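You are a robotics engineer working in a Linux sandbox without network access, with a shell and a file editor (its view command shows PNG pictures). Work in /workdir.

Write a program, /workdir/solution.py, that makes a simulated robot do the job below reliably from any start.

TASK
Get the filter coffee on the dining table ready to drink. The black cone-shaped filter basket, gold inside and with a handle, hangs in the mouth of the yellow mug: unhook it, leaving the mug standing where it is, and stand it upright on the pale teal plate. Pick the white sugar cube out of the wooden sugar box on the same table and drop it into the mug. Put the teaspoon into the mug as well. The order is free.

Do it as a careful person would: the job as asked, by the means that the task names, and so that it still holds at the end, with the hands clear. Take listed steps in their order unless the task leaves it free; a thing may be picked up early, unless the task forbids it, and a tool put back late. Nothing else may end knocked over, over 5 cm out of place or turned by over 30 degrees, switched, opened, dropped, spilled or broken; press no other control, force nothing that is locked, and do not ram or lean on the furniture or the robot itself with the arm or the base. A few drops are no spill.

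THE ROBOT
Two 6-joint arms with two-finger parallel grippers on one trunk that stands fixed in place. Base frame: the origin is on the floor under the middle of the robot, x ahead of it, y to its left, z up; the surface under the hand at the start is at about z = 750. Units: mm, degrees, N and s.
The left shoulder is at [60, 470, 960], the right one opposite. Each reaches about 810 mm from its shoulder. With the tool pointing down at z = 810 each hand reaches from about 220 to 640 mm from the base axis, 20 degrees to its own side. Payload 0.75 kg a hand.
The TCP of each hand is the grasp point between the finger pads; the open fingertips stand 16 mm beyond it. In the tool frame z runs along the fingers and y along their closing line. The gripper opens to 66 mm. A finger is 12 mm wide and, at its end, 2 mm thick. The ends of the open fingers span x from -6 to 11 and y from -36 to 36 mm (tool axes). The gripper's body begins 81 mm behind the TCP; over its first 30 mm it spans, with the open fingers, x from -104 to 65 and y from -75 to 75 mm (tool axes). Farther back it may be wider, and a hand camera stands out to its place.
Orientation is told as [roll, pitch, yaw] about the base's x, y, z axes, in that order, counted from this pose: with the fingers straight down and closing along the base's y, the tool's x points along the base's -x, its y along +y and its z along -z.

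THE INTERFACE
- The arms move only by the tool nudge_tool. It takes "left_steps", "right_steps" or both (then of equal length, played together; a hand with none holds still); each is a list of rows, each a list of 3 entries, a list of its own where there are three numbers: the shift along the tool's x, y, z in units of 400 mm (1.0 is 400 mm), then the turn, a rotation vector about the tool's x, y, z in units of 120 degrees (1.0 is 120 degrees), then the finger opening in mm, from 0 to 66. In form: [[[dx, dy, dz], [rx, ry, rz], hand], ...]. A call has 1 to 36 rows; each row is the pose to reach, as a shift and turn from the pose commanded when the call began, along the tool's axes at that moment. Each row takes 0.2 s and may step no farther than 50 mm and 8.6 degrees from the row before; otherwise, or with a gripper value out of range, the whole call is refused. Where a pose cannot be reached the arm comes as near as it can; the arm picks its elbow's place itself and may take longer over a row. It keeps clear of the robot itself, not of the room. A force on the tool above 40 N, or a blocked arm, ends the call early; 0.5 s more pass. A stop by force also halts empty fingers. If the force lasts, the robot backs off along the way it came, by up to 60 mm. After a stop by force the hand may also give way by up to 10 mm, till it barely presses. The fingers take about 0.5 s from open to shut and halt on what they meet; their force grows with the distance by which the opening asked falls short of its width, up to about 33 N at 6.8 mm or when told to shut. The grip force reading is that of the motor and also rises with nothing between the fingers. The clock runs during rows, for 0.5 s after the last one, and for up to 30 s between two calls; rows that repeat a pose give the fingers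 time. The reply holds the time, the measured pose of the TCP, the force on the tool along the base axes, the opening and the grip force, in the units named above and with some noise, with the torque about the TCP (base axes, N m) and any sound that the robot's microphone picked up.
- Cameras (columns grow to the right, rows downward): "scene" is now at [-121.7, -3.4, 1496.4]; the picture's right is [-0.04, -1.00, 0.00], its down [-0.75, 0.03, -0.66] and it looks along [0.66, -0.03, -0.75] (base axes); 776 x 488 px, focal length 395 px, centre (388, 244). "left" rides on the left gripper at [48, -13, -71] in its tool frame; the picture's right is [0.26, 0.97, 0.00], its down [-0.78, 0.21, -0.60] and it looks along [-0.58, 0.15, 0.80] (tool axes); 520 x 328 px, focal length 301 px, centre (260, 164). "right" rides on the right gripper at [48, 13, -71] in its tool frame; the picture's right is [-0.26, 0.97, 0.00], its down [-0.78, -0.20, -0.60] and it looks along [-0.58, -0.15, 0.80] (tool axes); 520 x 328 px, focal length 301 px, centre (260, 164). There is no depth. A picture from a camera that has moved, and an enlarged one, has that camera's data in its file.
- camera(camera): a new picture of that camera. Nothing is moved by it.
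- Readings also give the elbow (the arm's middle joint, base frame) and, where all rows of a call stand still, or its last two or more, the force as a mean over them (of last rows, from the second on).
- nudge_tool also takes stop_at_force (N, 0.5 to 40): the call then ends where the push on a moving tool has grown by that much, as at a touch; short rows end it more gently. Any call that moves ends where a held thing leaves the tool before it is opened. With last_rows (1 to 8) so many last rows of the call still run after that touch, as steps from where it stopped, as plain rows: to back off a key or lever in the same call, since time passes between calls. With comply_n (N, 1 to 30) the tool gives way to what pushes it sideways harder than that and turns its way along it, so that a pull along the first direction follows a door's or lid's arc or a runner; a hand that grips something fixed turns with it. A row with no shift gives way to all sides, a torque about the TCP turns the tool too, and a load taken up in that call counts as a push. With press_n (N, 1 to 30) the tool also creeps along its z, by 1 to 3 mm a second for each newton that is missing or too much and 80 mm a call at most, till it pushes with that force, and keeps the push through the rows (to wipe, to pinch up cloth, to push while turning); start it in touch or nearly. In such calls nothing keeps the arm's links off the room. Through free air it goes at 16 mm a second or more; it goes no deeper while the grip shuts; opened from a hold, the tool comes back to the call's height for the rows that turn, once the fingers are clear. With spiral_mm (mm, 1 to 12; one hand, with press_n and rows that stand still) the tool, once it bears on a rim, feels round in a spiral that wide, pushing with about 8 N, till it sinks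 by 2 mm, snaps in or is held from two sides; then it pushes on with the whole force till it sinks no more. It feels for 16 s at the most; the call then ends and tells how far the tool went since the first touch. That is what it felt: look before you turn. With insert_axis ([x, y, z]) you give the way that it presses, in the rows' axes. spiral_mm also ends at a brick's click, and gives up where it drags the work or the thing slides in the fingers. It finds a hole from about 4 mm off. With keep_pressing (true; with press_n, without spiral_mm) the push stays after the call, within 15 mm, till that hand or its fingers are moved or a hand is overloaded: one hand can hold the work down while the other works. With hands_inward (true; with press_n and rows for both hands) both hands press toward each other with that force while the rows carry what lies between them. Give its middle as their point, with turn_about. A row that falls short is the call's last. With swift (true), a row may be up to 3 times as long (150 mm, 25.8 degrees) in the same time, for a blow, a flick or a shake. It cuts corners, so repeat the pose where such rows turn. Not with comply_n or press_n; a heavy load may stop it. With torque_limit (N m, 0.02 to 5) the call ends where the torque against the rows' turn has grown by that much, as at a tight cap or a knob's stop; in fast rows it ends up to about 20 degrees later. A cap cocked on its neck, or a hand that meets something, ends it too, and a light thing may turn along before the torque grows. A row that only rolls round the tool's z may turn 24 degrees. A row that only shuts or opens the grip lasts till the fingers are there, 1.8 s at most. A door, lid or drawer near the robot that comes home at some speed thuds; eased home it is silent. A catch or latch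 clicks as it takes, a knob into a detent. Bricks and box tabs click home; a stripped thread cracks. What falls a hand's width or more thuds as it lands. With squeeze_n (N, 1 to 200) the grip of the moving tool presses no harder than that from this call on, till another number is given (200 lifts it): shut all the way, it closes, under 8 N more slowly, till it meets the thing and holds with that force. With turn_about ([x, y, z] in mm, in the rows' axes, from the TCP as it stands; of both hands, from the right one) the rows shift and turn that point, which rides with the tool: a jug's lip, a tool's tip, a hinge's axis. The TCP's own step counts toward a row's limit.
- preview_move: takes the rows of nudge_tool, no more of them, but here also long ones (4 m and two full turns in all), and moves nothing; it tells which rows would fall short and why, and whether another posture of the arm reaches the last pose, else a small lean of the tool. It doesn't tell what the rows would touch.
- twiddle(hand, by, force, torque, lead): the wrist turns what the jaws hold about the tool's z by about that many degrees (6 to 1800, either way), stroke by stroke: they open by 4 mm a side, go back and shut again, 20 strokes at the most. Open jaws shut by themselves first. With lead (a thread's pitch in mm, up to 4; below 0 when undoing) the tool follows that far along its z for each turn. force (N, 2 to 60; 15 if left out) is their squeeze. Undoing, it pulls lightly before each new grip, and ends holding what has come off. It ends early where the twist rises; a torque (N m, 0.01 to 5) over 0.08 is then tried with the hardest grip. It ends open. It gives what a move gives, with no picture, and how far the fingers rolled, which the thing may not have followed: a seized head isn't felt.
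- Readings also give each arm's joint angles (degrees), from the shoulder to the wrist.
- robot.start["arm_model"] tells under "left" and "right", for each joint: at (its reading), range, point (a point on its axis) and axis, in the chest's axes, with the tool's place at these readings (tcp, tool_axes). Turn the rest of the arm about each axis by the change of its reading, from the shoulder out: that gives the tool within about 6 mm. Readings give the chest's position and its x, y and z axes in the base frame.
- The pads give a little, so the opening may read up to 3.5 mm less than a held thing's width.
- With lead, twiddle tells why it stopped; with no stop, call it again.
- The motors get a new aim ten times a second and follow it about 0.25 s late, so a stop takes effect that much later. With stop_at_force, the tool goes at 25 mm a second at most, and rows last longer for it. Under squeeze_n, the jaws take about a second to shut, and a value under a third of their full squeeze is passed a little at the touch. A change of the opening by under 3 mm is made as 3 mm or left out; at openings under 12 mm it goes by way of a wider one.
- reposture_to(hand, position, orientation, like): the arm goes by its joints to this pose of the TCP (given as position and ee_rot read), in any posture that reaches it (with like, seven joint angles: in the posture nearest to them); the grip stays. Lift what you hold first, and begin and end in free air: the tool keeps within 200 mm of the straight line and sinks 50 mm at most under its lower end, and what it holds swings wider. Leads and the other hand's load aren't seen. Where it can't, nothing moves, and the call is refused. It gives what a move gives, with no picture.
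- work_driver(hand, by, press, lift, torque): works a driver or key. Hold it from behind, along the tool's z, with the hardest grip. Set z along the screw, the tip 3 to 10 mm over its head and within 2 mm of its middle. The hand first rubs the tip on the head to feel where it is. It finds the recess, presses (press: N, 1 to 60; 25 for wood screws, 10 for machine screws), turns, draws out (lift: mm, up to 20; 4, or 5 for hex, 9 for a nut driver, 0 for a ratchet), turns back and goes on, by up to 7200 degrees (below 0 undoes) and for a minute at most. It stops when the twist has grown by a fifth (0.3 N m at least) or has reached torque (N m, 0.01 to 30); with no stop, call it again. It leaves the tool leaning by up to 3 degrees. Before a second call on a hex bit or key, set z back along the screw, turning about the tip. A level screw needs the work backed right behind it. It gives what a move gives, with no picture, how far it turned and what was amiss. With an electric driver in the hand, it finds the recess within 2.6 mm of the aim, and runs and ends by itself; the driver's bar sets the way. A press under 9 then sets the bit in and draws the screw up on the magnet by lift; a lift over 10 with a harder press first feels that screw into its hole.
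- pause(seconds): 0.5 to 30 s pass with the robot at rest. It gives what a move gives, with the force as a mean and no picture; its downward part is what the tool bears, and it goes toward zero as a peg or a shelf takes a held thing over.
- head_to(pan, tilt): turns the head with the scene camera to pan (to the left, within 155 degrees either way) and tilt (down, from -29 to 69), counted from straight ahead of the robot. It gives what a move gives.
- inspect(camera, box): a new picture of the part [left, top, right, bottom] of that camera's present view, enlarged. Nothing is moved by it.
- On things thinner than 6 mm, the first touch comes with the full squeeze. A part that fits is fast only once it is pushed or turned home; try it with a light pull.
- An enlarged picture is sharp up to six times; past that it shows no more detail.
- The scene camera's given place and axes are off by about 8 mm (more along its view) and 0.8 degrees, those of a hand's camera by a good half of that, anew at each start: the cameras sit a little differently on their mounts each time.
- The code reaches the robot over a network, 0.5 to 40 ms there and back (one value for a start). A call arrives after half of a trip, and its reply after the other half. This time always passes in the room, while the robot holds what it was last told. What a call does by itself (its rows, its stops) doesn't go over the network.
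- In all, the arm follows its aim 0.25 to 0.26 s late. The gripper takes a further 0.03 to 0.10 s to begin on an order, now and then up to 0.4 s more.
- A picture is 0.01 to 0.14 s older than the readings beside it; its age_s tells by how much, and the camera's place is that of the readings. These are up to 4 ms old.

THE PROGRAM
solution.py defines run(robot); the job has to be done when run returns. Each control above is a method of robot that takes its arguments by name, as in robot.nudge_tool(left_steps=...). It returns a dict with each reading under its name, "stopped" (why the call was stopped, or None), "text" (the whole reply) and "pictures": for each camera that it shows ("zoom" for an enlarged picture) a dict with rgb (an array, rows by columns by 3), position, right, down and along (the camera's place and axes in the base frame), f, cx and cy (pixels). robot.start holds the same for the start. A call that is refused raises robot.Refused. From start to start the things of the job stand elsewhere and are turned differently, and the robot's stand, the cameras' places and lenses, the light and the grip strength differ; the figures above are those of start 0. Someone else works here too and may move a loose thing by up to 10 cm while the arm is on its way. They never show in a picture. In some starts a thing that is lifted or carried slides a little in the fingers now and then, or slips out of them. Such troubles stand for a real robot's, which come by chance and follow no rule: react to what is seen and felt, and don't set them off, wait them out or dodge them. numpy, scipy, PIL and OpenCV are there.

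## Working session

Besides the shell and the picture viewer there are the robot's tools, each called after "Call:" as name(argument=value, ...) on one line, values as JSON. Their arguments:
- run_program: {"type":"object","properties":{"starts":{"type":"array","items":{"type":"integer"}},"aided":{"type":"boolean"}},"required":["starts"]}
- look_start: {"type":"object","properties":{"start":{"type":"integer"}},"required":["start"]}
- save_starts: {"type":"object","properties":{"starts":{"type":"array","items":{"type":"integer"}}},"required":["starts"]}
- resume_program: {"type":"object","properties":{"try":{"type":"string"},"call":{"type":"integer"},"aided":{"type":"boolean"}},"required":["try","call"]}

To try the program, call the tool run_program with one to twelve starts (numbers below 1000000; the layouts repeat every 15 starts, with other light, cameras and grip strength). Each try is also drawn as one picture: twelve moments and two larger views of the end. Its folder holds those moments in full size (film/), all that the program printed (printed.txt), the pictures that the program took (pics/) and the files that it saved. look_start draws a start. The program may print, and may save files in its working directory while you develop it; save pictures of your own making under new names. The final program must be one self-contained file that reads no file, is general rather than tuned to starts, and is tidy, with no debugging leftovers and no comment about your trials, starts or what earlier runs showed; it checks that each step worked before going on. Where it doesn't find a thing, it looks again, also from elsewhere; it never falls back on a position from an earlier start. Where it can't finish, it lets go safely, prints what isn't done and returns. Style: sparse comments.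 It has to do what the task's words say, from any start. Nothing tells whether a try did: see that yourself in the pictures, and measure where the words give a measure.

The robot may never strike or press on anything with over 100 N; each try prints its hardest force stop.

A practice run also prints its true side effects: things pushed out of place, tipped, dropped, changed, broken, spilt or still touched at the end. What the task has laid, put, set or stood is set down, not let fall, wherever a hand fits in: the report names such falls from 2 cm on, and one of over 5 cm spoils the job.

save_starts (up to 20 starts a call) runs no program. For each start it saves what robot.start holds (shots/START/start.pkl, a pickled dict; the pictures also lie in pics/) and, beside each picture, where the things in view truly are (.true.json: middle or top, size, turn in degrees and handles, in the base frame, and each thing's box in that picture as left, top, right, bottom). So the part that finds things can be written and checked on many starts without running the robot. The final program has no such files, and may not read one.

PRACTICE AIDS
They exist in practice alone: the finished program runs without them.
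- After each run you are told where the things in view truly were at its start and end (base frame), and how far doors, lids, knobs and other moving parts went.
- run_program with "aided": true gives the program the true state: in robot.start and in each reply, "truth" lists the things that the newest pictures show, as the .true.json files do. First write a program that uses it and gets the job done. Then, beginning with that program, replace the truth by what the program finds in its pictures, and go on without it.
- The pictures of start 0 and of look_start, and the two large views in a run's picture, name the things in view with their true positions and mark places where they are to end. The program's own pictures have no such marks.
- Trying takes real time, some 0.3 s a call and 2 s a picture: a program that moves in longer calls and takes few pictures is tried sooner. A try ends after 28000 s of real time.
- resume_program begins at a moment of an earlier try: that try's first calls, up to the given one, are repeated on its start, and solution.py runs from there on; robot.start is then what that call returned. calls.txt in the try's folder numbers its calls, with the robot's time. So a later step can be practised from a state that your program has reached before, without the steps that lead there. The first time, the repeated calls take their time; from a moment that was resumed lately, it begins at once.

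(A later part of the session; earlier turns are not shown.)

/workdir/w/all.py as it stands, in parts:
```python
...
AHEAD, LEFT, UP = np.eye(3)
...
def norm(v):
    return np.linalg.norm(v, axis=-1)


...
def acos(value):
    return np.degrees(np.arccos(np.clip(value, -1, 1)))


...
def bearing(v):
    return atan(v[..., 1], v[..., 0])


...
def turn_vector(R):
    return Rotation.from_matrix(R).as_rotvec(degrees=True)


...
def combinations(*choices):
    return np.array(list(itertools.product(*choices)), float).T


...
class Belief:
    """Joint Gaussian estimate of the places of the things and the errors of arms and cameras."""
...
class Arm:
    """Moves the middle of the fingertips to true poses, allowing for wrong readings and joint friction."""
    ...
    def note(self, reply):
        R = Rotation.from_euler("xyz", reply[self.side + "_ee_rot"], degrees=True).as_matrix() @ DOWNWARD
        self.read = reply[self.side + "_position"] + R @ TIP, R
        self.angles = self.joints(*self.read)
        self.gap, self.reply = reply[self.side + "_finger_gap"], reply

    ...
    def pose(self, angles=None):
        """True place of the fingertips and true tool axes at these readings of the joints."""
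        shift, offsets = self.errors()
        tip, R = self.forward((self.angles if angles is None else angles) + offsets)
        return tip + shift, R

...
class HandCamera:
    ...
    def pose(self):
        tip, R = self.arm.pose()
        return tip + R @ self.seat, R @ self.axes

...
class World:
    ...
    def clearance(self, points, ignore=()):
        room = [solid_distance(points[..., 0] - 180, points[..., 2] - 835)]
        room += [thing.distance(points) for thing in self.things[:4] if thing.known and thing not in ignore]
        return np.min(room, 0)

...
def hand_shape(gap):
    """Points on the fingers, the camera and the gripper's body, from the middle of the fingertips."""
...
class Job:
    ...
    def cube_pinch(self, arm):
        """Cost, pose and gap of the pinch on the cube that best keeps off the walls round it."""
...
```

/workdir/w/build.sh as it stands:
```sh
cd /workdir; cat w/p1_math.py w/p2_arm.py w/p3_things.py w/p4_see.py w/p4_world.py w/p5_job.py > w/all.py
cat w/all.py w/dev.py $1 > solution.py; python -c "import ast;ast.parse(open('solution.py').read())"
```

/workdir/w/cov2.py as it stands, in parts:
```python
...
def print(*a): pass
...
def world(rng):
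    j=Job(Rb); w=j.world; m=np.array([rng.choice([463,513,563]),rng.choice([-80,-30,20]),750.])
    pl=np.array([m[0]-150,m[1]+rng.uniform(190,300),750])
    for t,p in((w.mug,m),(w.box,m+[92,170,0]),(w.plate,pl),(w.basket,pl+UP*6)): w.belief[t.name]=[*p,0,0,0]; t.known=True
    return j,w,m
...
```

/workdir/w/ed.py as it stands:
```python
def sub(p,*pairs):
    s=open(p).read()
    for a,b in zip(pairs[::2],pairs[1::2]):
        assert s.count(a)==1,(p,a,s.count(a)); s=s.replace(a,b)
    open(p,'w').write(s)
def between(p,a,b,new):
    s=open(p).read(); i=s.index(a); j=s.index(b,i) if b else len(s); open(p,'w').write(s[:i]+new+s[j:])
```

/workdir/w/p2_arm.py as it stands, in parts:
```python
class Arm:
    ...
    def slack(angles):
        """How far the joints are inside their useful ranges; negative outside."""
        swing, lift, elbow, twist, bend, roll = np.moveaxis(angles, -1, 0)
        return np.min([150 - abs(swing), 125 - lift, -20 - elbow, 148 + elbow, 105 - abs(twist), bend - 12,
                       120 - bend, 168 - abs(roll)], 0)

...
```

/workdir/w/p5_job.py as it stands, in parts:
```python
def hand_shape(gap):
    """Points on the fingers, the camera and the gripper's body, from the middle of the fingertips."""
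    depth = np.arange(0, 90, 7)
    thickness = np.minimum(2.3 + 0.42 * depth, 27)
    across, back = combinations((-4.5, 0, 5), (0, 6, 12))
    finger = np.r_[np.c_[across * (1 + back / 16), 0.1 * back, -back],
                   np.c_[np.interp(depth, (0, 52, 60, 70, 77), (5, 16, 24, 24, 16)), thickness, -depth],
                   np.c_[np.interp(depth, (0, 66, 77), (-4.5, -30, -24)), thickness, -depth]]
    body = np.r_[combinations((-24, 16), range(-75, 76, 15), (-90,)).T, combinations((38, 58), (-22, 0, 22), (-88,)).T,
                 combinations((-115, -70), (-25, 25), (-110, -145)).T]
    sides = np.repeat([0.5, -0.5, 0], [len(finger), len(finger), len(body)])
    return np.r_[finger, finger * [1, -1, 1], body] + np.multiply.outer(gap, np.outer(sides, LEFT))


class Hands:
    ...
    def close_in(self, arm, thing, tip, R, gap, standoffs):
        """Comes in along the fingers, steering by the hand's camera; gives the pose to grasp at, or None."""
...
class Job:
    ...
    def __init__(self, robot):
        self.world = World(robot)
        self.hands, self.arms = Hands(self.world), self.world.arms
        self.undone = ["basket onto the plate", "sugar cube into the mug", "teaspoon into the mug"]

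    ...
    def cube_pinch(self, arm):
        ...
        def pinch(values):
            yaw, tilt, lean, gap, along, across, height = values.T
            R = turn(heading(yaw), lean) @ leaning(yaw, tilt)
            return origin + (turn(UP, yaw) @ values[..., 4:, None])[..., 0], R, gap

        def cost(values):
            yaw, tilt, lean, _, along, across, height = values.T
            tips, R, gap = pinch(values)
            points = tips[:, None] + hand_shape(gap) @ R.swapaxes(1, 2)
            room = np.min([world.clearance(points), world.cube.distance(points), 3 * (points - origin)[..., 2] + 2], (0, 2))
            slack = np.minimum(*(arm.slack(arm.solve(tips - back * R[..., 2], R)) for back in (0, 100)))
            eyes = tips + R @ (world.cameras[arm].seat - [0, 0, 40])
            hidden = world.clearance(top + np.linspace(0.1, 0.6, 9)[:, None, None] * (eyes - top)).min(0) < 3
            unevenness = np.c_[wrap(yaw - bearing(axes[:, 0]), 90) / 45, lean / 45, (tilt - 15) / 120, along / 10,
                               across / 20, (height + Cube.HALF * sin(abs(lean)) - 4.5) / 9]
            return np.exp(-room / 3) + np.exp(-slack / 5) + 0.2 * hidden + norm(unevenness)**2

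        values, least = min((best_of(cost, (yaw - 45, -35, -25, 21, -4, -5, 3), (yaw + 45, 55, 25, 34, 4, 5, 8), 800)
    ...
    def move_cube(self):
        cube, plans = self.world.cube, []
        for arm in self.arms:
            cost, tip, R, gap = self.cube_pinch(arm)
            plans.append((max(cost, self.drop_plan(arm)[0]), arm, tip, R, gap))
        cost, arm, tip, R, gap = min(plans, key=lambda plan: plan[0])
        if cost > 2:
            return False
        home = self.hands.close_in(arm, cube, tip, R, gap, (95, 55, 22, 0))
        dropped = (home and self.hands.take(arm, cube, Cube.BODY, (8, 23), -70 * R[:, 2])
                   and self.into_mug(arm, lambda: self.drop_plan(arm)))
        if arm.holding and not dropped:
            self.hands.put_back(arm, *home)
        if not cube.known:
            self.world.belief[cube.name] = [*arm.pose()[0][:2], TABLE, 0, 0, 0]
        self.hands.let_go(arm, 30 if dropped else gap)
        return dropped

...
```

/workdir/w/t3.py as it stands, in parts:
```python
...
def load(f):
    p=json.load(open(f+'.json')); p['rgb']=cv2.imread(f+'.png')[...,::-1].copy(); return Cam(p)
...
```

```bash
cd /workdir; ls runs/019_start101 runs/019_start101/film runs/021_start0 runs/021_start0/pics | head -70; cat > /tmp/c.py <<'EOF'
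import pickle,sys
exec(open('w/all.py').read())
np.set_printoptions(precision=1,suppress=True,linewidth=200)
log=pickle.load(open('runs/019_start101/log.pkl','rb'))
class Rb: start=log[0][2]
b=Belief(); a=Arm(Rb,'left',b)
for i,bel,box in((71,[1.1,.3,-.6,-4.7,-.4,0],(654.4,189.6)),(73,[1.1,.3,-.6,-4.7,-.4,0],(662,193.7)),(74,[1.1,.3,-.6,-4.7,-.4,0],(662,193.7)),(88,[1.2,.1,-.6,-4.8,-.4,.1],(664.9,198.4)),(102,[3.1,1.2,-.5,-5,-.8,.4],(670.9,202.5))):
    b['left']=bel; a.note(log[i][2]); p,R=a.pose(); print(i,p,R[:,2]*100,R[:,1]*100, log[i][2]['left_moment'],log[i][2]['left_ft_force'])
    c=np.array([*box,804.])
    print(' near',(c+[-80,0,0]-p)@R,(c+[-84.5,0,0]-p)@R)
    for s in(1,-1): print(' side',s,((c+np.array([[x,s*48.6,0] for x in(-80,-60,-40,-20,0)])-p)@R).round().tolist())
EOF
python /tmp/c.py
```

```text
runs/019_start101:
calls.txt
film
film.png
log.pkl
pics
printed.txt
rows.pkl
solution.py
trace.txt

runs/019_start101/film:
00_0s.png
01_13s.png
02_34s.png
03_45s.png
04_67s.png
05_88s.png
06_108s.png
07_128s.png
08_154s.png
09_175s.png
10_211s.png
11_246s.png

runs/021_start0:
calls.txt
film
film.png
log.pkl
pics
printed.txt
solution.py
support.npy

runs/021_start0/pics:
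000_left.json
000_left.png
000_right.json
000_right.png
000_scene.json
000_scene.png
005_scene.json
005_scene.png
006_zoom.json
006_zoom.png
007_zoom.json
007_zoom.png
008_zoom.json
008_zoom.png
009_zoom.json
009_zoom.png
010_zoom.json
010_zoom.png
011_zoom.json
011_zoom.png
012_zoom.json
012_zoom.png
013_zoom.json
013_zoom.png
016_right.json
016_right.png
107_zoom.json
107_zoom.png
71 [682.6 193.9 776.9] [ 69.3   7.2 -71.7] [-11.8  99.3  -1.4] [-0.17, -0.17, -0.26] [-21.1, 13.5, 5.3]
 near [ 58.5   8.1 -94.8] [ 61.7   8.7 -97.9]
 side 1 [[54.0, 56.0, -91.0], [40.0, 54.0, -77.0], [25.0, 52.0, -64.0], [11.0, 49.0, -50.0], [-3.0, 47.0, -36.0]]
 side -1 [[63.0, -40.0, -98.0], [49.0, -42.0, -84.0], [35.0, -45.0, -71.0], [20.0, -47.0, -57.0], [6.0, -50.0, -43.0]]
73 [702.3 191.3 778.6] [ 71.2   6.5 -69.9] [-11.6  99.3  -2.6] [-0.43, 0.86, -0.4] [-21.2, 12.8, 13.8]
 near [  64.8   15.7 -103.3] [  68.    16.2 -106.5]
 side 1 [[60.0, 64.0, -100.0], [46.0, 62.0, -86.0], [32.0, 59.0, -72.0], [18.0, 57.0, -57.0], [5.0, 55.0, -43.0]]
 side -1 [[70.0, -33.0, -106.0], [56.0, -35.0, -92.0], [42.0, -37.0, -78.0], [28.0, -40.0, -64.0], [14.0, -42.0, -49.0]]
74 [702.6 191.6 778.3] [ 71.2   6.6 -69.9] [-12.2  99.2  -3.1] [-0.4, 1.94, -0.16] [-15.7, 7.3, 22.8]
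 near [  64.8   16.  -103.7] [  67.9   16.6 -106.9]
 side 1 [[60.0, 64.0, -101.0], [46.0, 62.0, -86.0], [32.0, 59.0, -72.0], [18.0, 57.0, -58.0], [4.0, 54.0, -44.0]]
 side -1 [[70.0, -32.0, -107.0], [56.0, -35.0, -93.0], [42.0, -37.0, -78.0], [29.0, -40.0, -64.0], [15.0, -42.0, -50.0]]
88 [714.2 196.5 781.5] [ 72.8   7.6 -68.1] [-11.9  99.3  -1.6] [-0.59, 2.4, -0.17] [15.1, -12.0, 20.7]
 near [  70.7   16.9 -109.3] [  73.7   17.5 -112.5]
 side 1 [[66.0, 65.0, -106.0], [53.0, 63.0, -91.0], [39.0, 60.0, -76.0], [26.0, 58.0, -62.0], [12.0, 56.0, -47.0]]
 side -1 [[75.0, -31.0, -113.0], [62.0, -34.0, -98.0], [48.0, -36.0, -84.0], [35.0, -38.0, -69.0], [21.0, -41.0, -55.0]]
102 [715.8 202.  780.4] [ 72.1   7.6 -68.8] [-12.3  99.2  -2. ] [-0.35, 2.37, 0.08] [-0.9, -1.4, 22.7]
 near [  67.9   15.4 -106.3] [  71.    16.  -109.6]
 side 1 [[63.0, 64.0, -103.0], [49.0, 61.0, -88.0], [36.0, 59.0, -74.0], [22.0, 56.0, -59.0], [9.0, 54.0, -45.0]]
 side -1 [[73.0, -33.0, -110.0], [59.0, -35.0, -96.0], [46.0, -38.0, -81.0], [32.0, -40.0, -67.0], [18.0, -43.0, -52.0]]
```

```bash
cd /workdir; cat > /tmp/e.py <<'EOF'
import sys; sys.path.insert(0,'w')
from ed import *
between('w/p5_job.py','    body = np.r_[','    sides = ','''    rail = combinations((-24, 16), range(-75, 76, 15), (-90,))
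    lens, mount = combinations((38, 54), (-20, 0, 20), (-84,)), combinations((63,), (-20, 0, 20), range(-96, -170, -12))
    body = np.c_[rail, lens, mount, combinations((-115, -70), (-25, 25), (-110, -145))].T
''')
sub('w/p5_job.py','''            return np.exp(-room / 3) + np.exp(-slack / 5) + 0.2 * hidden + norm(unevenness)**2
''','''            repeats = sum(np.exp(-(norm(tips - tip) / 20)**2 - (norm(turn_vector(R @ tried.T)) / 12)**2)
                          for tip, tried in self.cube_tries)
            return np.exp(-room / 3) + np.exp(-slack / 5) + 0.2 * hidden + 0.3 * repeats + norm(unevenness)**2
''','''        home = self.hands.close_in(arm, cube, tip''','''        self.cube_tries.append((tip, R))
        home = self.hands.close_in(arm, cube, tip''','''        self.undone = [''','''        self.cube_tries = []
        self.undone = [''',"yaw, tilt, lean, gap, along, across, height = values.T\n            R = turn","yaw, tilt, lean, gap = values.T[:4]\n            R = turn")
EOF
python /tmp/e.py; sh w/build.sh; cat w/cover.py | head -40; cat w/hack_cube.py
```

```text
import pickle,sys,time
for f in('p1_math','p2_arm','p3_things'): exec(open(f'w/{f}.py').read())
np.set_printoptions(precision=1,suppress=True,linewidth=200)
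class Rb: start=pickle.load(open('shots/0/start.pkl','rb'))
b=Belief(); arm=Arm(Rb,'left',b); box=Box('box',b)
def hand_shape(gap):
    depth=np.array([0,6,13,20,27,34,41,48,55,62,69,78,88.])
    near=np.interp(depth,(0,52,60,70,77),(5,16,24,24,16)); far=np.interp(depth,(0,66,77),(-4.5,-30,-24))
    ridge=np.r_[np.c_[near,np.minimum(2.3+.42*depth,27),-depth],np.c_[far,np.minimum(2.3+.42*depth,27),-depth]]
    x,d=combinations((-4.5,0,5),(0,6,12)); pad=np.c_[x*(1+d/16),.1*d,-d]
    finger=np.r_[pad,ridge]
    rail=combinations((-24,16),np.arange(-75,76,12.5),(-90,)).T
    cam=[48,-13,-98]+12*np.r_[np.eye(3),-np.eye(3),[[.7,0,.7]]]
    housing=combinations((-115,),(-25,25),(-110,-135)).T
    pts=np.r_[finger,finger*[1,-1,1],rail,cam,housing]; side=np.r_[np.ones(len(finger)),-np.ones(len(finger)),np.zeros(len(pts)-2*len(finger))]
    return pts+np.asarray(gap)[...,None,None]/2*side[:,None]*LEFT
def best_of(cost,low,high):
    rng=np.random.default_rng(0); low,high=np.array(low,float),np.array(high,float); t=rng.uniform(low,high,(2500,len(low)))
    for spread in(.12,.08,.04,.02,.01):
        e=t[np.argsort(cost(t)[0])[:25]]; t=np.r_[e,np.clip(e.repeat(20,0)+rng.normal(0,spread,(500,len(low)))*(high-low),low,high)]
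    c=cost(t); i=c[0].argmin(); return t[i],[x[i] for x in c]
def plan(c,drag=False):
    def cost(t):
        yaw,tilt,lean,gap,dx,dy,h=t.T; R=turn(heading(yaw),lean)@leaning(yaw,tilt)
        tips=c+heading(yaw)*dx[:,None]+heading(yaw+90)*dy[:,None]+UP*h[:,None]
        P=tips[:,None]+hand_shape(gap)@R.swapaxes(1,2)
        room=box.distance(P).min(1)
        if not drag: room=np.minimum(room,solid_distance((abs(P-c)[...,:2]-8).max(-1),P[...,2]-c[2]-12).min(1))
        room=np.minimum(room,(P[...,2]-c[2]).min(1)+4)
        sl=arm.slack(arm.joints(tips,R))
        pen=0 if drag else (wrap(yaw,90)/45)**2+(lean/40)**2+(dx/10)**2+((h-5)/10)**2+(dy/20)**2
        return np.exp(-room/3)+np.exp(-sl/5)+pen+((tilt-15)/120)**2,room,sl
    if drag: return best_of(cost,(-180,-30,-30,0,-5,-5,14),(180,55,30,0.1,5,5,14.1))
    return best_of(cost,(-180,-30,-25,20,-4,-5,3),(180,55,25,36,4,5,8))
for bx,by in[(655,140),(655,190),(605,140),(555,90)]:
    b.restart('box',[bx,by,0]); print('box',bx,by)
    for dx in(-63,-45,-15,40,63):
        for dy in(-35,-15,15,35):
            c=np.array([bx+dx,by+dy,756.]); t,(k,room,sl)=plan(c); s=''
            if room<2 or sl<3: t2,(k2,r2,s2)=plan(c,True); s='DRAG room %.1f slack %.1f %s'%(r2,s2,t2[:3])

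# practice only: the first cube grasp ends with the cube left somewhere else, to try the recovery
_into=Job.into_mug; _done=[]
def into_mug(self,arm,plan):
    if _done or abs(arm.gap-14.8)>2: return _into(self,arm,plan)
    _done.append(1); w=self.world; rng=np.random.default_rng(int(abs(w.robot.start['left_position'][0])*10)); k=MODE(rng)
    o,A=w.box.frame(); self.hands.withdraw(arm); R=arm.pose()[1]
    if k=='box': spot=o+A@[rng.uniform(-60,60),rng.uniform(-30,30),0]
    else: spot=(w.mug.origin+o)/2+[rng.uniform(-110,-60),rng.uniform(-60,-20),0]
    R=leaning(bearing(spot-arm.shoulder),45)@turn(UP,rng.uniform(-20,20))
    self.hands.travel(arm,spot+UP*(95 if k=='box' else 130),R)
    if k!='box': arm.shift(-UP*60)
    print('! hack',k,spot); arm.grip(30); arm.opening=0.; arm.grip(0); return False
Job.into_mug=into_mug
MODE=lambda rng:['box','table'][int(rng.integers(2))]
```

```bash
cd /workdir; cat > w/cov4.py <<'EOF'
import sys
exec(open('w/cov2.py').read().split("if __name__")[0])
rng=np.random.default_rng(1); t0=time.time()
for mx,my in((563,20),(563,-30),(513,-30),(463,-80)):
    j,w,m=world(rng); m=np.array([mx,my,750.]); pl=m+[-150,240,0]
    for t,p in((w.mug,m),(w.box,m+[92,170,0]),(w.plate,pl),(w.basket,pl+UP*6)): w.belief[t.name]=[*p,0,0,0]
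    builtins.print('mug',mx,my)
    for dx in(-66,-50,-15,25,45,60,68):
        row=''
        for dy in(-36,-20,7,25,36):
            c=w.box.origin+[dx,dy,6]; w.belief['cube']=[*c,0,0,3]; w.cube.known=True
            cost,tip,R,gap=min((j.cube_pinch(a) for a in j.arms[:1+(mx<520)]),key=lambda p:p[0]); P=tip+hand_shape(gap)@R.T
            row+=' | %.2f t%2.0f y%4.0f r%4.1f'%(cost,acos(-R[2,2]),bearing(R[:,1])-90,w.clearance(P).min())
        builtins.print('%4d'%dx,row)
builtins.print(time.time()-t0)
EOF
timeout 570 python w/cov4.py
```

```text
mug 563 20
 -66  | 1.86 t23 y  -2 r 1.0 | 1.07 t12 y  -3 r 2.5 | 1.09 t 8 y  -2 r 2.5 | 1.64 t 9 y   2 r 0.3 | 5.78 t46 y -90 r-5.0
 -50  | 1.33 t29 y-100 r 0.2 | 0.42 t15 y  -3 r 5.1 | 0.20 t12 y   1 r 6.2 | 0.68 t20 y   7 r 2.6 | 1.71 t23 y   7 r-0.8
 -15  | 0.38 t29 y -76 r 5.7 | 0.32 t27 y -78 r 6.7 | 0.16 t26 y   6 r 6.2 | 0.48 t13 y -83 r 5.1 | 0.87 t18 y -84 r 4.3
  25  | 0.96 t36 y-250 r 4.9 | 0.55 t34 y -12 r 3.1 | 0.30 t32 y   5 r 5.1 | 0.91 t36 y-168 r 2.4 | 1.85 t25 y -79 r 1.6
  45  | 1.49 t40 y-253 r 3.1 | 0.61 t38 y -13 r 4.2 | 0.33 t41 y   4 r 4.5 | 0.78 t43 y  13 r 2.0 | 2.33 t47 y  16 r-0.7
  60  | 1.68 t42 y -15 r 0.1 | 0.69 t41 y -14 r 4.1 | 0.33 t45 y   6 r 6.1 | 1.03 t48 y  13 r 1.7 | 3.26 t51 y  16 r-2.4
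  68  | 1.78 t44 y -21 r-0.1 | 0.72 t42 y -14 r 4.2 | 0.36 t48 y   5 r 5.6 | 1.04 t51 y  13 r 1.5 | 4.27 t53 y  18 r-3.3
mug 563 -30
 -66  | 2.70 t25 y -14 r-1.0 | 1.90 t21 y  -9 r 0.8 | 1.65 t10 y  -2 r 0.5 | 2.12 t10 y  -1 r-1.0 | 5.85 t45 y -90 r-5.0
 -50  | 1.58 t28 y -13 r 0.9 | 0.62 t18 y  -7 r 4.1 | 0.50 t15 y  -1 r 3.5 | 1.33 t22 y   8 r 1.1 | 2.82 t28 y  14 r-1.9
 -15  | 0.69 t36 y-257 r 4.3 | 0.49 t33 y -11 r 3.3 | 0.22 t31 y   5 r 5.7 | 0.85 t35 y  12 r 1.3 | 1.51 t22 y -84 r 1.3
  25  | 1.59 t41 y -14 r 0.7 | 0.77 t36 y-191 r 4.2 | 0.69 t35 y-174 r 4.4 | 1.97 t29 y -75 r 1.3 | 5.87 t33 y-234 r-4.9
  45  | 1.94 t45 y -24 r 0.1 | 0.78 t42 y -18 r 3.9 | 0.85 t43 y   0 r 2.4 | 2.02 t44 y  10 r-0.5 | 6.02 t37 y-233 r-4.9
  60  | 2.34 t47 y -25 r 0.3 | 1.00 t46 y -13 r 4.2 | 1.19 t48 y  -0 r 1.0 | 2.73 t51 y   9 r-1.6 | 6.39 t37 y-232 r-5.0
  68  | 3.07 t48 y -21 r-1.1 | 1.14 t49 y -16 r 2.9 | 1.39 t50 y  -2 r 1.1 | 5.80 t53 y -52 r-4.6 | 6.74 t45 y -16 r-5.2
mug 513 -30
 -66  | 1.49 t22 y   4 r 0.7 | 0.59 t13 y  -1 r 3.6 | 0.75 t 5 y  -0 r 3.6 | 1.49 t 9 y   2 r 1.2 | 5.83 t56 y -98 r-5.0
 -50  | 0.76 t29 y-102 r 2.3 | 0.37 t12 y   2 r 4.8 | 0.14 t10 y   3 r 7.7 | 0.62 t18 y   5 r 2.2 | 1.35 t 3 y -90 r 0.7
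 -15  | 0.21 t27 y -81 r 6.1 | 0.13 t26 y -82 r 8.3 | 0.12 t24 y   7 r 7.1 | 0.28 t 9 y -87 r 5.8 | 0.51 t13 y -88 r 5.2
  25  | 0.53 t35 y-257 r 5.7 | 0.46 t28 y -75 r 5.2 | 0.18 t31 y   7 r 6.4 | 0.66 t35 y  12 r 2.3 | 1.13 t20 y -85 r 2.7
  45  | 0.79 t36 y-253 r 5.6 | 0.52 t35 y -12 r 3.6 | 0.21 t38 y   6 r 6.8 | 0.67 t43 y  13 r 2.6 | 1.69 t45 y  15 r-0.4
  60  | 1.08 t37 y-252 r 3.7 | 0.54 t37 y -13 r 4.4 | 0.23 t42 y   6 r 6.1 | 0.72 t46 y  15 r 2.0 | 2.18 t49 y  18 r-0.9
  68  | 1.46 t39 y -16 r 0.7 | 0.54 t37 y -12 r 4.8 | 0.24 t46 y   6 r 6.5 | 0.77 t48 y  13 r 1.7 | 2.46 t54 y  15 r-2.2
mug 463 -80
 -66  | 1.26 t25 y   3 r 1.1 | 0.48 t13 y   1 r 4.3 | 0.52 t 4 y   1 r 3.9 | 1.34 t 6 y   0 r 0.7 | 3.53 t17 y   3 r-2.8
 -50  | 0.51 t24 y -96 r 3.0 | 0.34 t11 y  -1 r 4.4 | 0.12 t 9 y   3 r 7.9 | 0.49 t10 y -93 r 2.9 | 1.05 t 1 y -91 r 2.2
 -15  | 0.12 t26 y -86 r 8.4 | 0.07 t24 y -85 r11.1 | 0.09 t16 y -87 r 8.3 | 0.21 t 8 y -87 r 6.2 | 0.42 t13 y -88 r 4.5
  25  | 0.34 t28 y -78 r 5.6 | 0.22 t27 y -79 r 7.3 | 0.16 t30 y   7 r 6.5 | 0.46 t15 y -82 r 5.2 | 0.88 t17 y -85 r 3.8
  45  | 0.51 t35 y-258 r 5.2 | 0.45 t34 y -82 r 5.1 | 0.21 t39 y   7 r 6.4 | 0.64 t43 y  13 r 2.6 | 1.34 t21 y -84 r 3.5
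  60  | 0.83 t33 y -77 r 3.3 | 0.49 t34 y -12 r 3.8 | 0.28 t41 y   3 r 5.2 | 0.66 t45 y  13 r 2.2 | 1.75 t24 y -78 r 1.8
  68  | 1.34 t36 y -11 r 1.1 | 0.55 t37 y -12 r 4.0 | 0.26 t43 y   7 r 6.5 | 0.71 t47 y  13 r 2.2 | 2.22 t24 y -82 r 0.2
165.59096145629883
```

```bash
cd /workdir; python - <<'EOF'
import sys; sys.path.insert(0,'w')
from ed import *
sub('w/p5_job.py','''        if cost > 2:
            return False
        self.cube_tries''','''        if cost > 3.5:
            return False
        self.cube_tries''')
EOF
sh w/build.sh; timeout 500 python w/cov2.py 60
```

```text
moved ok 0.9833333333333333 relay 0.0 7.041486740112305
[[18.4, -141.5, 109.2, 54.6]]
fell ok 0.65 relay 0.3 13.802764892578125
[[-9.7, -92.5, 220.1, 1.5], [-77.5, -80.1, 231.7, 0.9], [6.3, -149.2, 211.1, 0.9], [14.4, -94.2, 128.3, 8.8], [26.1, -89.5, 191.2, 1.8], [-15.1, -125.7, 207.3, 0.9], [-82.2, -93.6, 284.0, 0.9], [-36.1, -127.4, 229.5, 0.9], [-55.8, -95.1, 213.1, 0.9], [-33.6, -96.5, 219.9, 1.1], [28.0, -118.6, 303.5, 55.6], [26.0, -62.3, 345.8, 13.6], [-64.6, -83.9, 174.4, 1.2], [-38.9, -98.7, 260.1, 1.1]]
```

Call:
run_program(starts=[101], aided=true)

```text
start 101: the program ran to its end; ended at 209 s after 164 calls; force stops 0; side effects: none; picture: runs/022_start101/film.png
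truly, at the start (base frame, mm): filter basket middle [574.0, 20.0, 882.0], turned 0.0 degrees; teal plate middle [426.0, 305.0, 758.0], turned -89.0 degrees; sugar cube middle [640.0, 190.0, 762.0], turned 0.0 degrees; yellow mug middle [575.0, 20.0, 796.0], turned 0.0 degrees; teaspoon middle [490.0, -130.0, 753.0], turned 90.0 degrees
truly, at the end (base frame, mm): filter basket middle [431.0, 320.0, 796.0], turned 60.0 degrees; teal plate middle [426.0, 305.0, 758.0], turned -89.0 degrees; yellow mug middle [575.0, 20.0, 796.0], turned 0.0 degrees; teaspoon middle [557.0, 27.0, 809.0], turned -61.0 degrees
  #83 !! None ['left hand out of reach, approached as far as the arm can: row 2 (row 2: joint 2 at its end (1 is at the shoulder); short by 5.0 mm and 0.0 degrees)']
  #100 !! None ['left hand out of reach, approached as far as the arm can: row 1 (row 1: joint 2 at its end (1 is at the shoulder); short by 7.0 mm and 1.0 degrees)']
! mouth [np.int64(1514), np.int64(775), np.int64(259)]
Done.
cpu 24
```

```bash
cd /workdir; sed -n '/^cube plan/,/^spoon plan/p' runs/022_start101/trace.txt | cut -c1-190 | head -120; python - <<'EOF'
import pickle
log=pickle.load(open('/workdir/runs/022_start101/log.pkl','rb'))
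print(log[0][2]['arm_model']['left'])
for i in (81,82,83,84,99,100): print(i,log[i][2].get('left_joint angles'))
EOF
```

```text
cube plan left 0.14953365820338674 [ 2.7 25.6 -0.7 31.4 -0.5  1.   5.3]
cube plan right 54.65129945519388 [271.2  11.5  -1.6  34.   -0.2   0.    4.5]
  #54 t65.4 l 16 [579.9 182.6 844.1] [2.7, -27.6, -1.4] F [-15.5, 10.5, 1.4] gap 31.7 follow travel close_in
  #55 inspect left None
     SEE 55 left cube ok sc 0.54 seen 1.00 bo 0.95 sur 0 [639.5 190.2 755.8  -0.    0.    1.6] [-0.2  0.   0.  -4.4 -0.  -0. ]
  #56 t67.0 l 5 [617.  179.6 812.6] [2.8, -27.6, -1.6] F [-21.3, 13.5, 1.8] gap 31.7 follow glide steer
      * sugar cube [685.0, 216.0, 762.0] yaw 2.0 tilt 0 [756.0, 768.0]
  #57 inspect left None
     SEE 57 left cube ok sc 0.34 seen 0.71 bo 0.96 sur 1263 [676.2 211.3 755.8  -0.    0.    4.3] [-0.3  0.1  0.1 -4.4 -0.1 -0. ]
  #58 t69.0 l 7 [593.4 182.8 870.5] [2.8, -28.2, -1.1] F [20.4, -13.5, -3.7] gap 31.7 follow glide shift
      * sugar cube [693.0, 220.0, 762.0] yaw 2.0 tilt 0 [756.0, 768.0]
  #59 t72.6 l 15 [ 333.   404.  1080.5] [3.8, -1.3, -0.9] F [12.3, -4.8, 5.4] gap 31.7 follow travel park
  #60 inspect scene None
     SEE 60 scene mug ok sc 0.47 seen 1.00 bo 0.72 sur 1 [562.7  20.4 750.1  -0.   -0.2   1.7] [ 3.9  1.2 -4.2 -0.7 -0.3 -0.4]
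  #61 inspect scene None
     SEE 61 scene box ok sc 0.57 seen 1.00 bo 0.92 sur -0 [653.7 189.7 749.7  -0.    0.4   0.2] [ 3.5  1.2 -4.5 -0.7 -0.3 -0.4]
  #62 inspect scene None
     SEE 62 scene cube ok sc 0.52 seen 1.00 bo 0.90 sur 167 [692.8 220.7 755.7  -0.   -0.    3. ] [ 3.4  1.2 -4.5 -0.7 -0.3 -0.4]
cube plan left 1.6109552211702218 [13.5 40.1  6.8 21.1 -1.9 -1.7  4.2]
cube plan right 54.725474314587274 [92.  12.4 -3.8 33.7 -0.6  2.   4. ]
  #63 t78.2 l 17 [620.  182.1 828.7] [12.7, -42.1, 2.4] F [-17.1, 13.7, 3.6] gap 20.7 follow travel close_in
  #64 inspect left None
     SEE 64 left cube ok sc 0.51 seen 1.00 bo 0.96 sur 0 [692.5 220.7 755.8  -0.   -0.    3.6] [-0.   0.1 -0.3 -4.5 -0.1 -0. ]
  #65 t79.9 l 5 [659.1 190.2 810. ] [13.4, -42.4, 2.6] F [-21.8, 16.2, 3.8] gap 20.7 follow glide steer
  #66 inspect left None
     SEE 66 left cube ok sc 0.53 seen 1.00 bo 0.95 sur 1 [692.2 220.5 755.8  -0.   -0.    4. ] [ 0.5 -0.   0.1 -4.6 -0.2  0.1]
  #67 t81.3 l 4 [680.  201.2 787.4] [13.4, -42.8, 3.0] F [-25.2, 15.7, 4.5] gap 20.7 follow glide steer
  #68 inspect left None
     SEE 68 left cube ok sc 0.42 seen 1.00 bo 0.94 sur 2 [691.9 220.4 755.8  -0.   -0.    4.4] [ 0.7  0.   0.1 -4.6 -0.2  0.1]
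  #69 t82.5 l 3 [693.2 204.4 775.1] [13.2, -42.9, 3.8] F [-26.0, 16.4, 7.5] gap 20.8 follow glide steer
      * sugar cube [697.0, 221.0, 762.0] yaw 3.0 tilt 0 [756.0, 768.0]
  #70 t83.4 l 2 [694.  204.6 774.6] [13.4, -43.4, 3.6] F [6.2, -5.2, 8.3] gap 20.8 follow glide steer
  #71 t85.3 l 7 [655.9 192.1 819. ] [13.0, -42.9, 4.1] F [24.5, -15.6, -6.9] gap 20.7 follow glide shift
  #72 t86.9 l 5 [653.3 194.6 861.5] [13.4, -42.9, 4.7] F [-2.1, 2.5, -7.6] gap 20.7 follow glide shift
  #73 t90.8 l 17 [ 333.7  406.7 1080.6] [4.0, -1.3, -1.0] F [12.5, -4.2, 5.5] gap 20.7 follow travel park
  #74 inspect scene None
     SEE 74 scene mug ok sc 0.47 seen 1.00 bo 0.74 sur 0 [562.7  20.1 750.1  -0.1  -0.3   0.7] [ 4.   0.7 -4.  -0.7 -0.3 -0.3]
  #75 inspect scene None
     SEE 75 scene box ok sc 0.56 seen 1.00 bo 0.91 sur 0 [653.5 189.6 749.7  -0.1   0.5   0.2] [ 3.6  0.7 -4.2 -0.7 -0.3 -0.3]
  #76 inspect scene None
     SEE 76 scene cube ok sc 0.53 seen 1.00 bo 0.90 sur 22 [696.7 221.3 755.8  -0.   -0.    3.9] [ 4.   0.2 -3.7 -0.7 -0.3 -0.2]
cube plan left 1.80183322461517 [16.  44.1  7.2 29.7 -2.6 -4.7  7.2]
cube plan right 54.78847151866575 [272.7  -3.4   6.9  29.5   1.3  -0.    4.2]
  #77 t96.5 l 17 [619.1 173.6 828.5] [13.8, -46.5, 3.3] F [-12.9, 11.7, 4.2] gap 29.7 follow travel close_in
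  #78 inspect left None
     SEE 78 left cube ok sc 0.51 seen 1.00 bo 0.96 sur 1 [696.8 221.3 755.8  -0.   -0.    4. ] [ 1.3 -0.9  0.9 -5.1 -0.2  0.2]
  #79 t98.2 l 5 [659.8 183.6 812. ] [14.5, -46.8, 2.5] F [-21.2, 15.9, 4.0] gap 29.7 follow glide steer
  #80 inspect left None
     SEE 80 left cube ok sc 0.50 seen 1.00 bo 0.97 sur 1 [696.8 221.4 755.8  -0.   -0.    4.1] [ 1.  -1.   0.8 -5.1 -0.2  0.2]
  #81 t99.6 l 4 [683.3 197.5 787.3] [15.5, -46.7, 2.5] F [-24.7, 17.1, 5.4] gap 29.7 follow glide steer
  #82 inspect left None
     SEE 82 left cube ok sc 0.47 seen 1.00 bo 0.96 sur 1 [697.1 221.3 755.8  -0.   -0.    4.1] [ 0.6 -1.   1.1 -5.1 -0.2  0.2]
  #83 t100.6 l 3 [694.4 200.8 775.9] [15.5, -46.8, 2.4] F [-25.8, 18.3, 5.4] gap 29.7 follow glide steer
  #83 !! None ['left hand out of reach, approached as far as the arm can: row 2 (row 2: joint 2 at its end (1 is at the shoulder); short by 5.0 mm and 0.0 degrees)']
  #84 t102.5 l 7 [653.8 184.8 821.3] [14.8, -46.8, 3.0] F [23.1, -16.3, -8.4] gap 29.7 follow glide shift
      * sugar cube [698.0, 221.0, 762.0] yaw 0.0 tilt 0 [756.0, 768.0]
  #85 t104.1 l 5 [652.7 187.7 863.3] [15.4, -46.9, 3.2] F [-1.4, 2.4, -8.1] gap 29.7 follow glide shift
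  #86 t108.0 l 17 [ 331.   408.8 1078.4] [4.5, -1.7, -0.6] F [11.2, -4.4, 5.4] gap 29.7 follow travel park
  #88 inspect scene None
     SEE 88 scene mug ok sc 0.48 seen 1.00 bo 0.74 sur -1 [562.6  19.9 750.1  -0.1  -0.3  -0.1] [ 4.3 -0.1 -3.4 -0.7 -0.2 -0.2]
  #89 inspect scene None
     SEE 89 scene box ok sc 0.56 seen 1.00 bo 0.92 sur 1 [652.4 189.8 749.7  -0.1   0.6   0.4] [ 4.  -0.1 -3.6 -0.7 -0.3 -0.2]
  #90 inspect scene None
     SEE 90 scene cube ok sc 0.49 seen 1.00 bo 0.84 sur 3 [696.6 221.8 755.8  -0.   -0.    3.6] [ 4.  -0.2 -3.6 -0.7 -0.3 -0.2]
cube plan left 2.1053565045036877 [14.4 44.   6.2 21.  -1.2 -2.1  4.2]
cube plan right 54.79090404335417 [272.1  -2.7   6.9  30.7   1.3  -0.6   4.3]
  #91 t114.4 l 17 [619.  181.8 814.2] [14.4, -45.8, 1.0] F [-15.2, 14.1, 4.9] gap 20.7 follow travel close_in
  #92 t115.7 l 4 [661.7 189.9 809.1] [13.4, -46.8, 1.9] F [-21.2, 15.5, 4.1] gap 20.7 follow glide steer
  #93 inspect left None
     SEE 93 left cube ok sc 0.52 seen 1.00 bo 0.96 sur 0 [696.5 221.9 755.8  -0.   -0.    3.5] [ 0.6 -0.9  1.  -5.  -0.3  0.2]
  #94 t117.2 l 4 [682.7 199.7 788.5] [13.5, -46.9, 2.0] F [-21.6, 13.5, 8.0] gap 20.7 follow glide steer
      * sugar cube [700.0, 222.0, 762.0] yaw 0.0 tilt 0 [756.0, 768.0]
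      * wooden sugar box [657.0, 191.0, 777.0] yaw 0.0 tilt 0 [750.0, 805.0]
  #95 t118.1 l 2 [684.2 198.7 788.1] [13.5, -46.8, 1.7] F [-22.4, 13.5, 9.5] gap 20.7 follow glide steer
  #96 t119.0 l 2 [684.2 198.8 788. ] [13.4, -46.8, 1.8] F [1.1, -2.2, 8.8] gap 20.7 follow glide steer
  #97 t120.0 l 2 [684.4 199.  788.3] [13.4, -47.0, 1.9] F [-8.1, 4.5, 11.2] gap 20.7 follow glide steer
      * sugar cube [702.0, 222.0, 762.0] yaw 0.0 tilt 0 [756.0, 768.0]
  #98 inspect left None
     SEE 98 left cube ok sc 0.47 seen 1.00 bo 0.93 sur 7 [697.6 221.7 755.8  -0.   -0.    3.5] [-0.4  0.2 -0.1 -4.8 -0.3  0.2]
  #99 t121.2 l 3 [702.1 201.3 790. ] [13.0, -48.1, 2.4] F [-23.9, 13.9, 23.0] gap 20.7 follow glide steer
      * sugar cube [719.0, 224.0, 762.0] yaw 0.0 tilt 0 [756.0, 768.0]
      * wooden sugar box [676.0, 193.0, 777.0] yaw 0.0 tilt 0 [750.0, 805.0]
  #100 t121.9 l 3 [702.1 201.4 789.4] [12.8, -47.9, 2.6] F [-10.1, 3.0, 22.7] gap 20.7 follow glide steer
  #100 !! None ['left hand out of reach, approached as far as the arm can: row 1 (row 1: joint 2 at its end (1 is at the shoulder); short by 7.0 mm and 1.0 degrees)']
  #101 t123.8 l 7 [653.9 196.8 798.3] [14.6, -45.3, 1.9] F [21.9, -14.4, -8.4] gap 20.7 follow glide shift
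      * sugar cube [684.0, 227.0, 762.0] yaw 2.0 tilt 0 [756.0, 768.0]
      * wooden sugar box [641.0, 195.0, 777.0] yaw 2.0 tilt 0 [750.0, 805.0]
  #102 t125.3 l 5 [652.8 198.6 841.5] [14.9, -45.0, 2.1] F [-3.7, 3.3, -8.2] gap 20.7 follow glide shift
  #103 t126.9 l 5 [651.5 200.4 886.4] [15.1, -45.0, 2.3] F [-1.9, 1.0, -8.6] gap 20.7 follow glide shift
  #104 t130.6 l 16 [ 339.5  405.9 1066.1] [5.9, 1.6, 0.2] F [11.9, -5.2, 5.9] gap 20.7 follow travel park
  #106 inspect scene None
     SEE 106 scene mug ok sc 0.49 seen 1.00 bo 0.77 sur 1 [562.7  20.  750.1  -0.1  -0.4  -3.6] [ 4.3 -0.3 -3.5 -0.7 -0.2 -0.2]
  #107 inspect scene None
     SEE 107 scene box ok sc 0.54 seen 1.00 bo 0.94 sur 240 [639.  194.9 749.6  -0.1   0.7   1.9] [ 4.  -0.3 -3.8 -0.7 -0.3 -0.2]
  #108 inspect scene None
     SEE 108 scene cube ok sc 0.54 seen 1.00 bo 0.90 sur 210 [683.3 227.9 755.6  -0.1  -0.    3.1] [ 3.9 -0.3 -3.8 -0.7 -0.3 -0.2]
cube plan left 1.7807747120840514 [17.6 44.4  8.6 28.5 -2.1 -3.8  6.9]
cube plan right 54.786221905605515 [87.5 16.7 -5.9 32.4 -0.3  1.4  4.7]
  #109 t137.1 l 17 [609.1 182.7 817.3] [17.1, -45.9, 2.5] F [-14.6, 13.6, 4.6] gap 28.7 follow travel close_in
  #110 inspect left None
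     SEE 110 left cube ok sc 0.49 seen 1.00 bo 0.92 sur 2 [682.7 227.8 755.7  -0.   -0.    3.7] [ 0.4  0.5  0.1 -4.8 -0.3  0.2]
  #111 t138.5 l 4 [648.  188.2 813. ] [16.5, -46.7, 3.5] F [-20.8, 16.2, 4.0] gap 28.7 follow glide steer
  #112 inspect left None
     SEE 112 left cube ok sc 0.50 seen 1.00 bo 0.96 sur 0 [682.5 227.9 755.7  -0.   -0.    3.8] [ 0.5  0.1  0.5 -4.9 -0.3  0.2]
  #113 t139.9 l 4 [669.1 203.9 787. ] [17.1, -46.8, 4.0] F [-22.7, 15.8, 6.9] gap 28.7 follow glide steer
  #114 inspect left None
     SEE 114 left cube ok sc 0.39 seen 0.79 bo 0.88 sur 0 [682.4 228.1 755.7  -0.   -0.    3.9] [ 0.6 -0.1  0.5 -4.9 -0.3  0.2]
  #115 t141.2 l 3 [684.7 210.2 774. ] [17.2, -46.8, 3.6] F [-23.7, 15.7, 6.8] gap 28.7 follow glide steer
  #116 t142.1 l 2 [684.7 209.9 773.8] [17.0, -46.7, 3.8] F [10.3, -8.7, -3.7] gap 28.7 follow glide steer
  #117 t143.0 l 2 [683.9 210.4 772.2] [16.9, -46.6, 3.9] F [20.7, -16.1, -5.6] gap 28.6 follow glide steer
  #118 t144.6 l 2 [684.3 210.6 772.4] [16.7, -47.1, 4.1] F [19.4, -14.8, 0.2] gap 15.1 grip take move_cube
      * sugar cube [687.0, 225.0, 763.0] yaw 15.0 tilt 9 [756.0, 771.0]
  #119 t146.9 l 9 [640.1 190.  813.4] [16.8, -46.6, 3.6] F [21.2, -15.3, -8.8] gap 15.1 follow glide shift
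      * sugar cube [642.0, 204.0, 804.0] yaw 15.0 tilt 10 [797.0, 811.0]
      * wooden sugar box [633.0, 195.0, 777.0] yaw 1.0 tilt 0 [750.0, 805.0]
  #120 t148.4 l 5 [638.7 191.1 859.1] [16.8, -46.5, 3.7] F [-3.1, 3.8, -8.8] gap 15.1 follow glide shift
      * sugar cube [641.0, 204.0, 849.0] yaw 15.0 tilt 10 [842.0, 857.0]
mug plan left 0.014532271954690463 [562.8  19.9 845.1] [-43.6  28.6 -44.7   5.2  39.2  -0.7]
  #121 t151.5 l 13 [558.5  15.  877.9] [5.7, -33.5, -46.9] F [-6.5, 6.8, 3.0] gap 15.1 follow travel into_mug
      * sugar cube [564.0, 20.0, 877.0] yaw -44.0 tilt 10 [869.0, 884.0]
{'at': [49.47, 2.71, 0.0, 79.7, 0.07, 98.29, 49.42], 'range': [[-175.0, 175.0], [-104.0, 70.0], [0.0, 0.0], [2.0, 178.0], [-175.0, 175.0], [-105.0, 126.0], [-175.0, 175.0]], 'point': [[60.0, 470.0, -48.0], [60.0, 470.0, 0.0], [60.0, 470.0, 0.0], [107.9, 414.0, 296.9], [236.7, 263.3, 323.3], [301.1, 188.0, 336.5], [300.2, 188.9, 231.8]], 'axis': [[0.0, 0.0, -1.0], [0.7601, 0.6498, 0.0], [0.0, 0.0, 0.0], [0.7601, 0.6498, 0.0], [-0.6441, 0.7534, -0.1322], [0.7602, 0.6497, -0.0013], [0.0088, -0.0083, 0.9999]], 'slides': [False, False, False, False, False, False, False], 'tcp': [299.4, 189.7, 136.8], 'tool_axes': [[-1.0, 0.0002, 0.008], [0.0003, 1.0, 0.0083], [-0.008, 0.0083, -0.9999]]}
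81 [35.2, 66.2, 0.0, 42.2, -51.8, 54.5, 69.5]
82 None
83 [34.4, 70.3, 0.0, 36.1, -50.6, 55.1, 66.9]
84 [37.9, 57.6, 0.0, 52.7, -52.9, 55.2, 73.5]
99 [33.5, 67.5, 0.0, 39.5, -51.1, 51.2, 67.2]
100 [33.4, 67.5, 0.0, 39.3, -50.7, 51.3, 67.0]
```

```bash
cd /workdir; cat > /tmp/e.py <<'EOF'
import sys; sys.path.insert(0,'w')
from ed import *
sub('w/p2_arm.py','''        return np.min([150 - abs(swing), 125 - lift, -20 - elbow, 148 + elbow, 105 - abs(twist), bend - 12,
                       120 - bend, 168 - abs(roll)], 0)''','''        return np.min([150 - abs(swing), 5 * (lift - 20), 125 - lift, -20 - elbow, 148 + elbow, 105 - abs(twist),
                       bend - 12, 120 - bend, 168 - abs(roll)], 0)''')
EOF
python /tmp/e.py; sh w/build.sh; grep -h "plan" runs/01[689]_*/trace.txt | grep -v "cube plan" | python -c "
import sys,re,collections
d=collections.defaultdict(list)
for l in sys.stdin:
    q=[float(x) for x in re.findall(r'\[([^\]]*)\]',l)[-1].split()]
    r=[float(x) for x in re.findall(r'(?:left|right) ([0-9.e-]+)',l)][0]
    if r<1: d[l.split()[0]].append(q[1])
for k,v in d.items(): print(k,sorted(v)[:15],len(v))
"; (timeout 500 python w/cov2.py 150 &  timeout 570 python w/cov4.py; wait)
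```

```text
basket [18.2, 32.5, 32.5, 32.8, 34.5, 34.6, 34.7, 34.7, 34.7, 35.0, 35.2, 36.1, 36.1, 36.3, 36.5] 40
mug [21.6, 21.9, 22.2, 22.3, 22.3, 22.4, 22.6, 23.3, 23.3, 23.3, 23.6, 23.7, 24.0, 25.5, 25.8] 75
spoon [10.1, 10.5, 13.8, 15.6, 15.7, 18.3, 18.4, 18.5, 18.6, 22.4, 25.4, 27.9, 28.0, 30.6, 30.8] 95
moved ok 0.98 relay 0.0 29.528711080551147
[[18.4, -141.5, 109.2, 231130031.3], [19.0, -166.0, 102.9, 602.4], [0.9, -159.1, 109.3, 335.9]]
fell ok 0.68 relay 0.23333333333333334 52.8817720413208
[[-82.9, -87.5, 273.2, 0.9], [11.7, -117.4, 317.9, 516.5], [-4.6, -110.5, 303.8, 15.0], [-2.6, -130.8, 308.4, 0.9], [-11.1, -115.8, 288.5, 1.0], [-14.5, -68.9, 207.8, 1.7], [14.5, -126.0, 303.1, 1.0], [-43.5, -100.1, 277.1, 0.9], [19.0, -129.6, 275.2, 0.9], [17.3, -134.5, 154.4, 290.1], [7.6, -123.5, 293.1, 3.7], [-33.6, -117.2, 236.3, 1.0], [-68.9, -88.3, 254.2, 0.9], [-103.6, -54.3, 188.2, 1.1]]
mug 563 20
 -66  | 2.54 t23 y -12 r-1.2 | 2.04 t21 y -10 r 0.1 | 1.53 t10 y  -2 r 0.3 | 1.99 t 8 y   0 r-0.9 | 4.33 t16 y   3 r-3.7
 -50  | 1.47 t26 y  -8 r 0.7 | 0.57 t18 y  -7 r 4.3 | 0.41 t14 y  -2 r 3.6 | 1.18 t19 y   8 r 0.9 | 2.93 t23 y   9 r-2.1
 -15  | 0.98 t33 y -77 r 3.5 | 0.55 t28 y -11 r 4.1 | 0.23 t31 y   6 r 5.9 | 0.80 t36 y  12 r 1.4 | 1.50 t22 y -83 r 1.2
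  25  | 2.98 t44 y -25 r-0.7 | 1.40 t36 y-189 r 4.3 | 1.19 t36 y-175 r 3.1 | 3.25 t31 y -66 r-1.8 | 6.03 t36 y-233 r-4.9
  45  | 6.83 t48 y -18 r-2.5 | 3.06 t45 y -20 r 0.8 | 2.68 t44 y   2 r-1.1 | 6.49 t54 y -47 r-4.8 | 6.78 t37 y-231 r-5.0
  60  | 44.26 t53 y -17 r-4.1 | 12.30 t51 y -10 r-2.1 | 7.39 t46 y -49 r-3.4 | 7.59 t53 y -39 r-5.0 | 8.02 t45 y -40 r-5.3
  68  | 161.54 t55 y -48 r-7.5 | 44.60 t53 y -39 r-6.5 | 12.99 t51 y -41 r-5.6 | 8.62 t52 y -35 r-5.1 | 8.62 t52 y -41 r-5.3
mug 563 -30
 -66  | 6.16 t29 y-161 r-4.9 | 5.85 t27 y-161 r-5.0 | 5.45 t29 y-158 r-4.7 | 5.61 t25 y-157 r-4.9 | 6.67 t29 y  -7 r-5.3
 -50  | 2.13 t32 y -19 r 0.2 | 1.52 t28 y -16 r 2.2 | 1.20 t21 y  -3 r 1.3 | 2.07 t22 y   3 r-1.2 | 5.89 t30 y  90 r-5.1
 -15  | 2.04 t37 y -10 r-0.1 | 0.87 t35 y -12 r 4.4 | 0.93 t36 y   2 r 2.0 | 1.84 t26 y -78 r 1.3 | 2.96 t27 y -75 r-1.0
  25  | 14.23 t52 y -22 r-4.9 | 7.24 t52 y -24 r-4.2 | 4.17 t42 y-245 r-2.0 | 6.46 t50 y -49 r-4.8 | 6.73 t38 y-232 r-5.0
  45  | 258.44 t55 y -16 r-6.7 | 57.07 t53 y  -5 r-7.5 | 12.37 t51 y -30 r-5.4 | 8.36 t52 y -38 r-5.0 | 8.58 t53 y -34 r-5.6
  60  | 4106.39 t58 y  -8 r-7.3 | 689.05 t57 y  -7 r-6.7 | 74.79 t55 y -42 r-7.2 | 22.66 t52 y -41 r-5.2 | 13.94 t52 y -39 r-5.3
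  68  | 26528.47 t59 y  -9 r-5.5 | 3787.50 t57 y  -9 r-5.1 | 259.32 t55 y  -8 r-7.2 | 71.04 t53 y -49 r-5.5 | 34.18 t54 y -51 r-6.1
mug 513 -30
 -66  | 1.87 t22 y  -5 r 0.2 | 1.23 t14 y  -3 r 2.7 | 0.91 t 7 y  -2 r 2.9 | 1.55 t 7 y   2 r 0.3 | 5.97 t32 y-146 r-4.9
 -50  | 1.41 t24 y  -7 r 0.6 | 0.41 t14 y  -5 r 3.5 | 0.20 t12 y   0 r 5.9 | 0.80 t19 y   8 r 1.6 | 1.55 t 4 y -88 r 0.2
 -15  | 0.49 t30 y -76 r 4.6 | 0.34 t27 y -74 r 5.5 | 0.17 t26 y   5 r 6.2 | 0.44 t14 y -83 r 5.5 | 0.94 t22 y -85 r 4.1
  25  | 1.28 t36 y-243 r 4.5 | 0.61 t34 y -10 r 4.4 | 0.54 t35 y-173 r 5.2 | 1.32 t26 y -77 r 2.9 | 2.22 t26 y -76 r 0.5
  45  | 2.03 t41 y -14 r-0.1 | 0.79 t40 y -13 r 5.3 | 0.86 t43 y   2 r 2.8 | 2.39 t28 y -74 r 0.5 | 5.87 t33 y-234 r-4.9
  60  | 3.53 t49 y -16 r-1.1 | 1.48 t46 y -14 r 3.7 | 1.78 t43 y   4 r 0.3 | 4.72 t48 y   9 r-2.5 | 6.17 t36 y-233 r-4.9
  68  | 5.87 t51 y -23 r-1.7 | 2.04 t50 y -18 r 3.6 | 2.66 t46 y   4 r-0.1 | 6.11 t51 y -50 r-4.7 | 6.45 t37 y-230 r-5.0
mug 463 -80
 -66  | 1.58 t23 y  -1 r 1.3 | 0.70 t14 y  -1 r 3.8 | 0.63 t 8 y  -0 r 2.4 | 1.37 t 8 y   2 r 0.4 | 4.80 t10 y-175 r-4.3
 -50  | 0.93 t33 y  81 r 1.8 | 0.36 t12 y   1 r 4.3 | 0.17 t11 y   2 r 6.4 | 0.60 t 9 y -93 r 2.3 | 1.09 t 1 y -90 r 1.7
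 -15  | 0.24 t27 y -83 r 7.2 | 0.17 t26 y -84 r 7.7 | 0.12 t18 y -85 r 8.1 | 0.28 t11 y -85 r 6.7 | 0.70 t13 y -87 r 3.4
  25  | 0.74 t36 y-253 r 6.0 | 0.52 t30 y  -9 r 3.8 | 0.40 t33 y   3 r 3.9 | 0.92 t19 y -84 r 3.1 | 1.65 t21 y -81 r 1.6
  45  | 1.29 t38 y-253 r 4.9 | 0.63 t39 y  -9 r 3.4 | 0.56 t39 y   6 r 4.1 | 1.38 t24 y -78 r 2.0 | 2.43 t26 y -76 r 0.3
  60  | 2.09 t41 y -20 r 0.8 | 0.71 t44 y -15 r 4.6 | 1.06 t44 y   6 r 2.5 | 2.21 t29 y -74 r 0.2 | 5.81 t30 y-235 r-4.9
  68  | 2.47 t43 y -28 r 0.8 | 1.14 t44 y -15 r 4.2 | 1.40 t44 y   3 r 1.3 | 2.46 t31 y -72 r-0.2 | 5.87 t31 y-235 r-4.9
170.61958694458008
```

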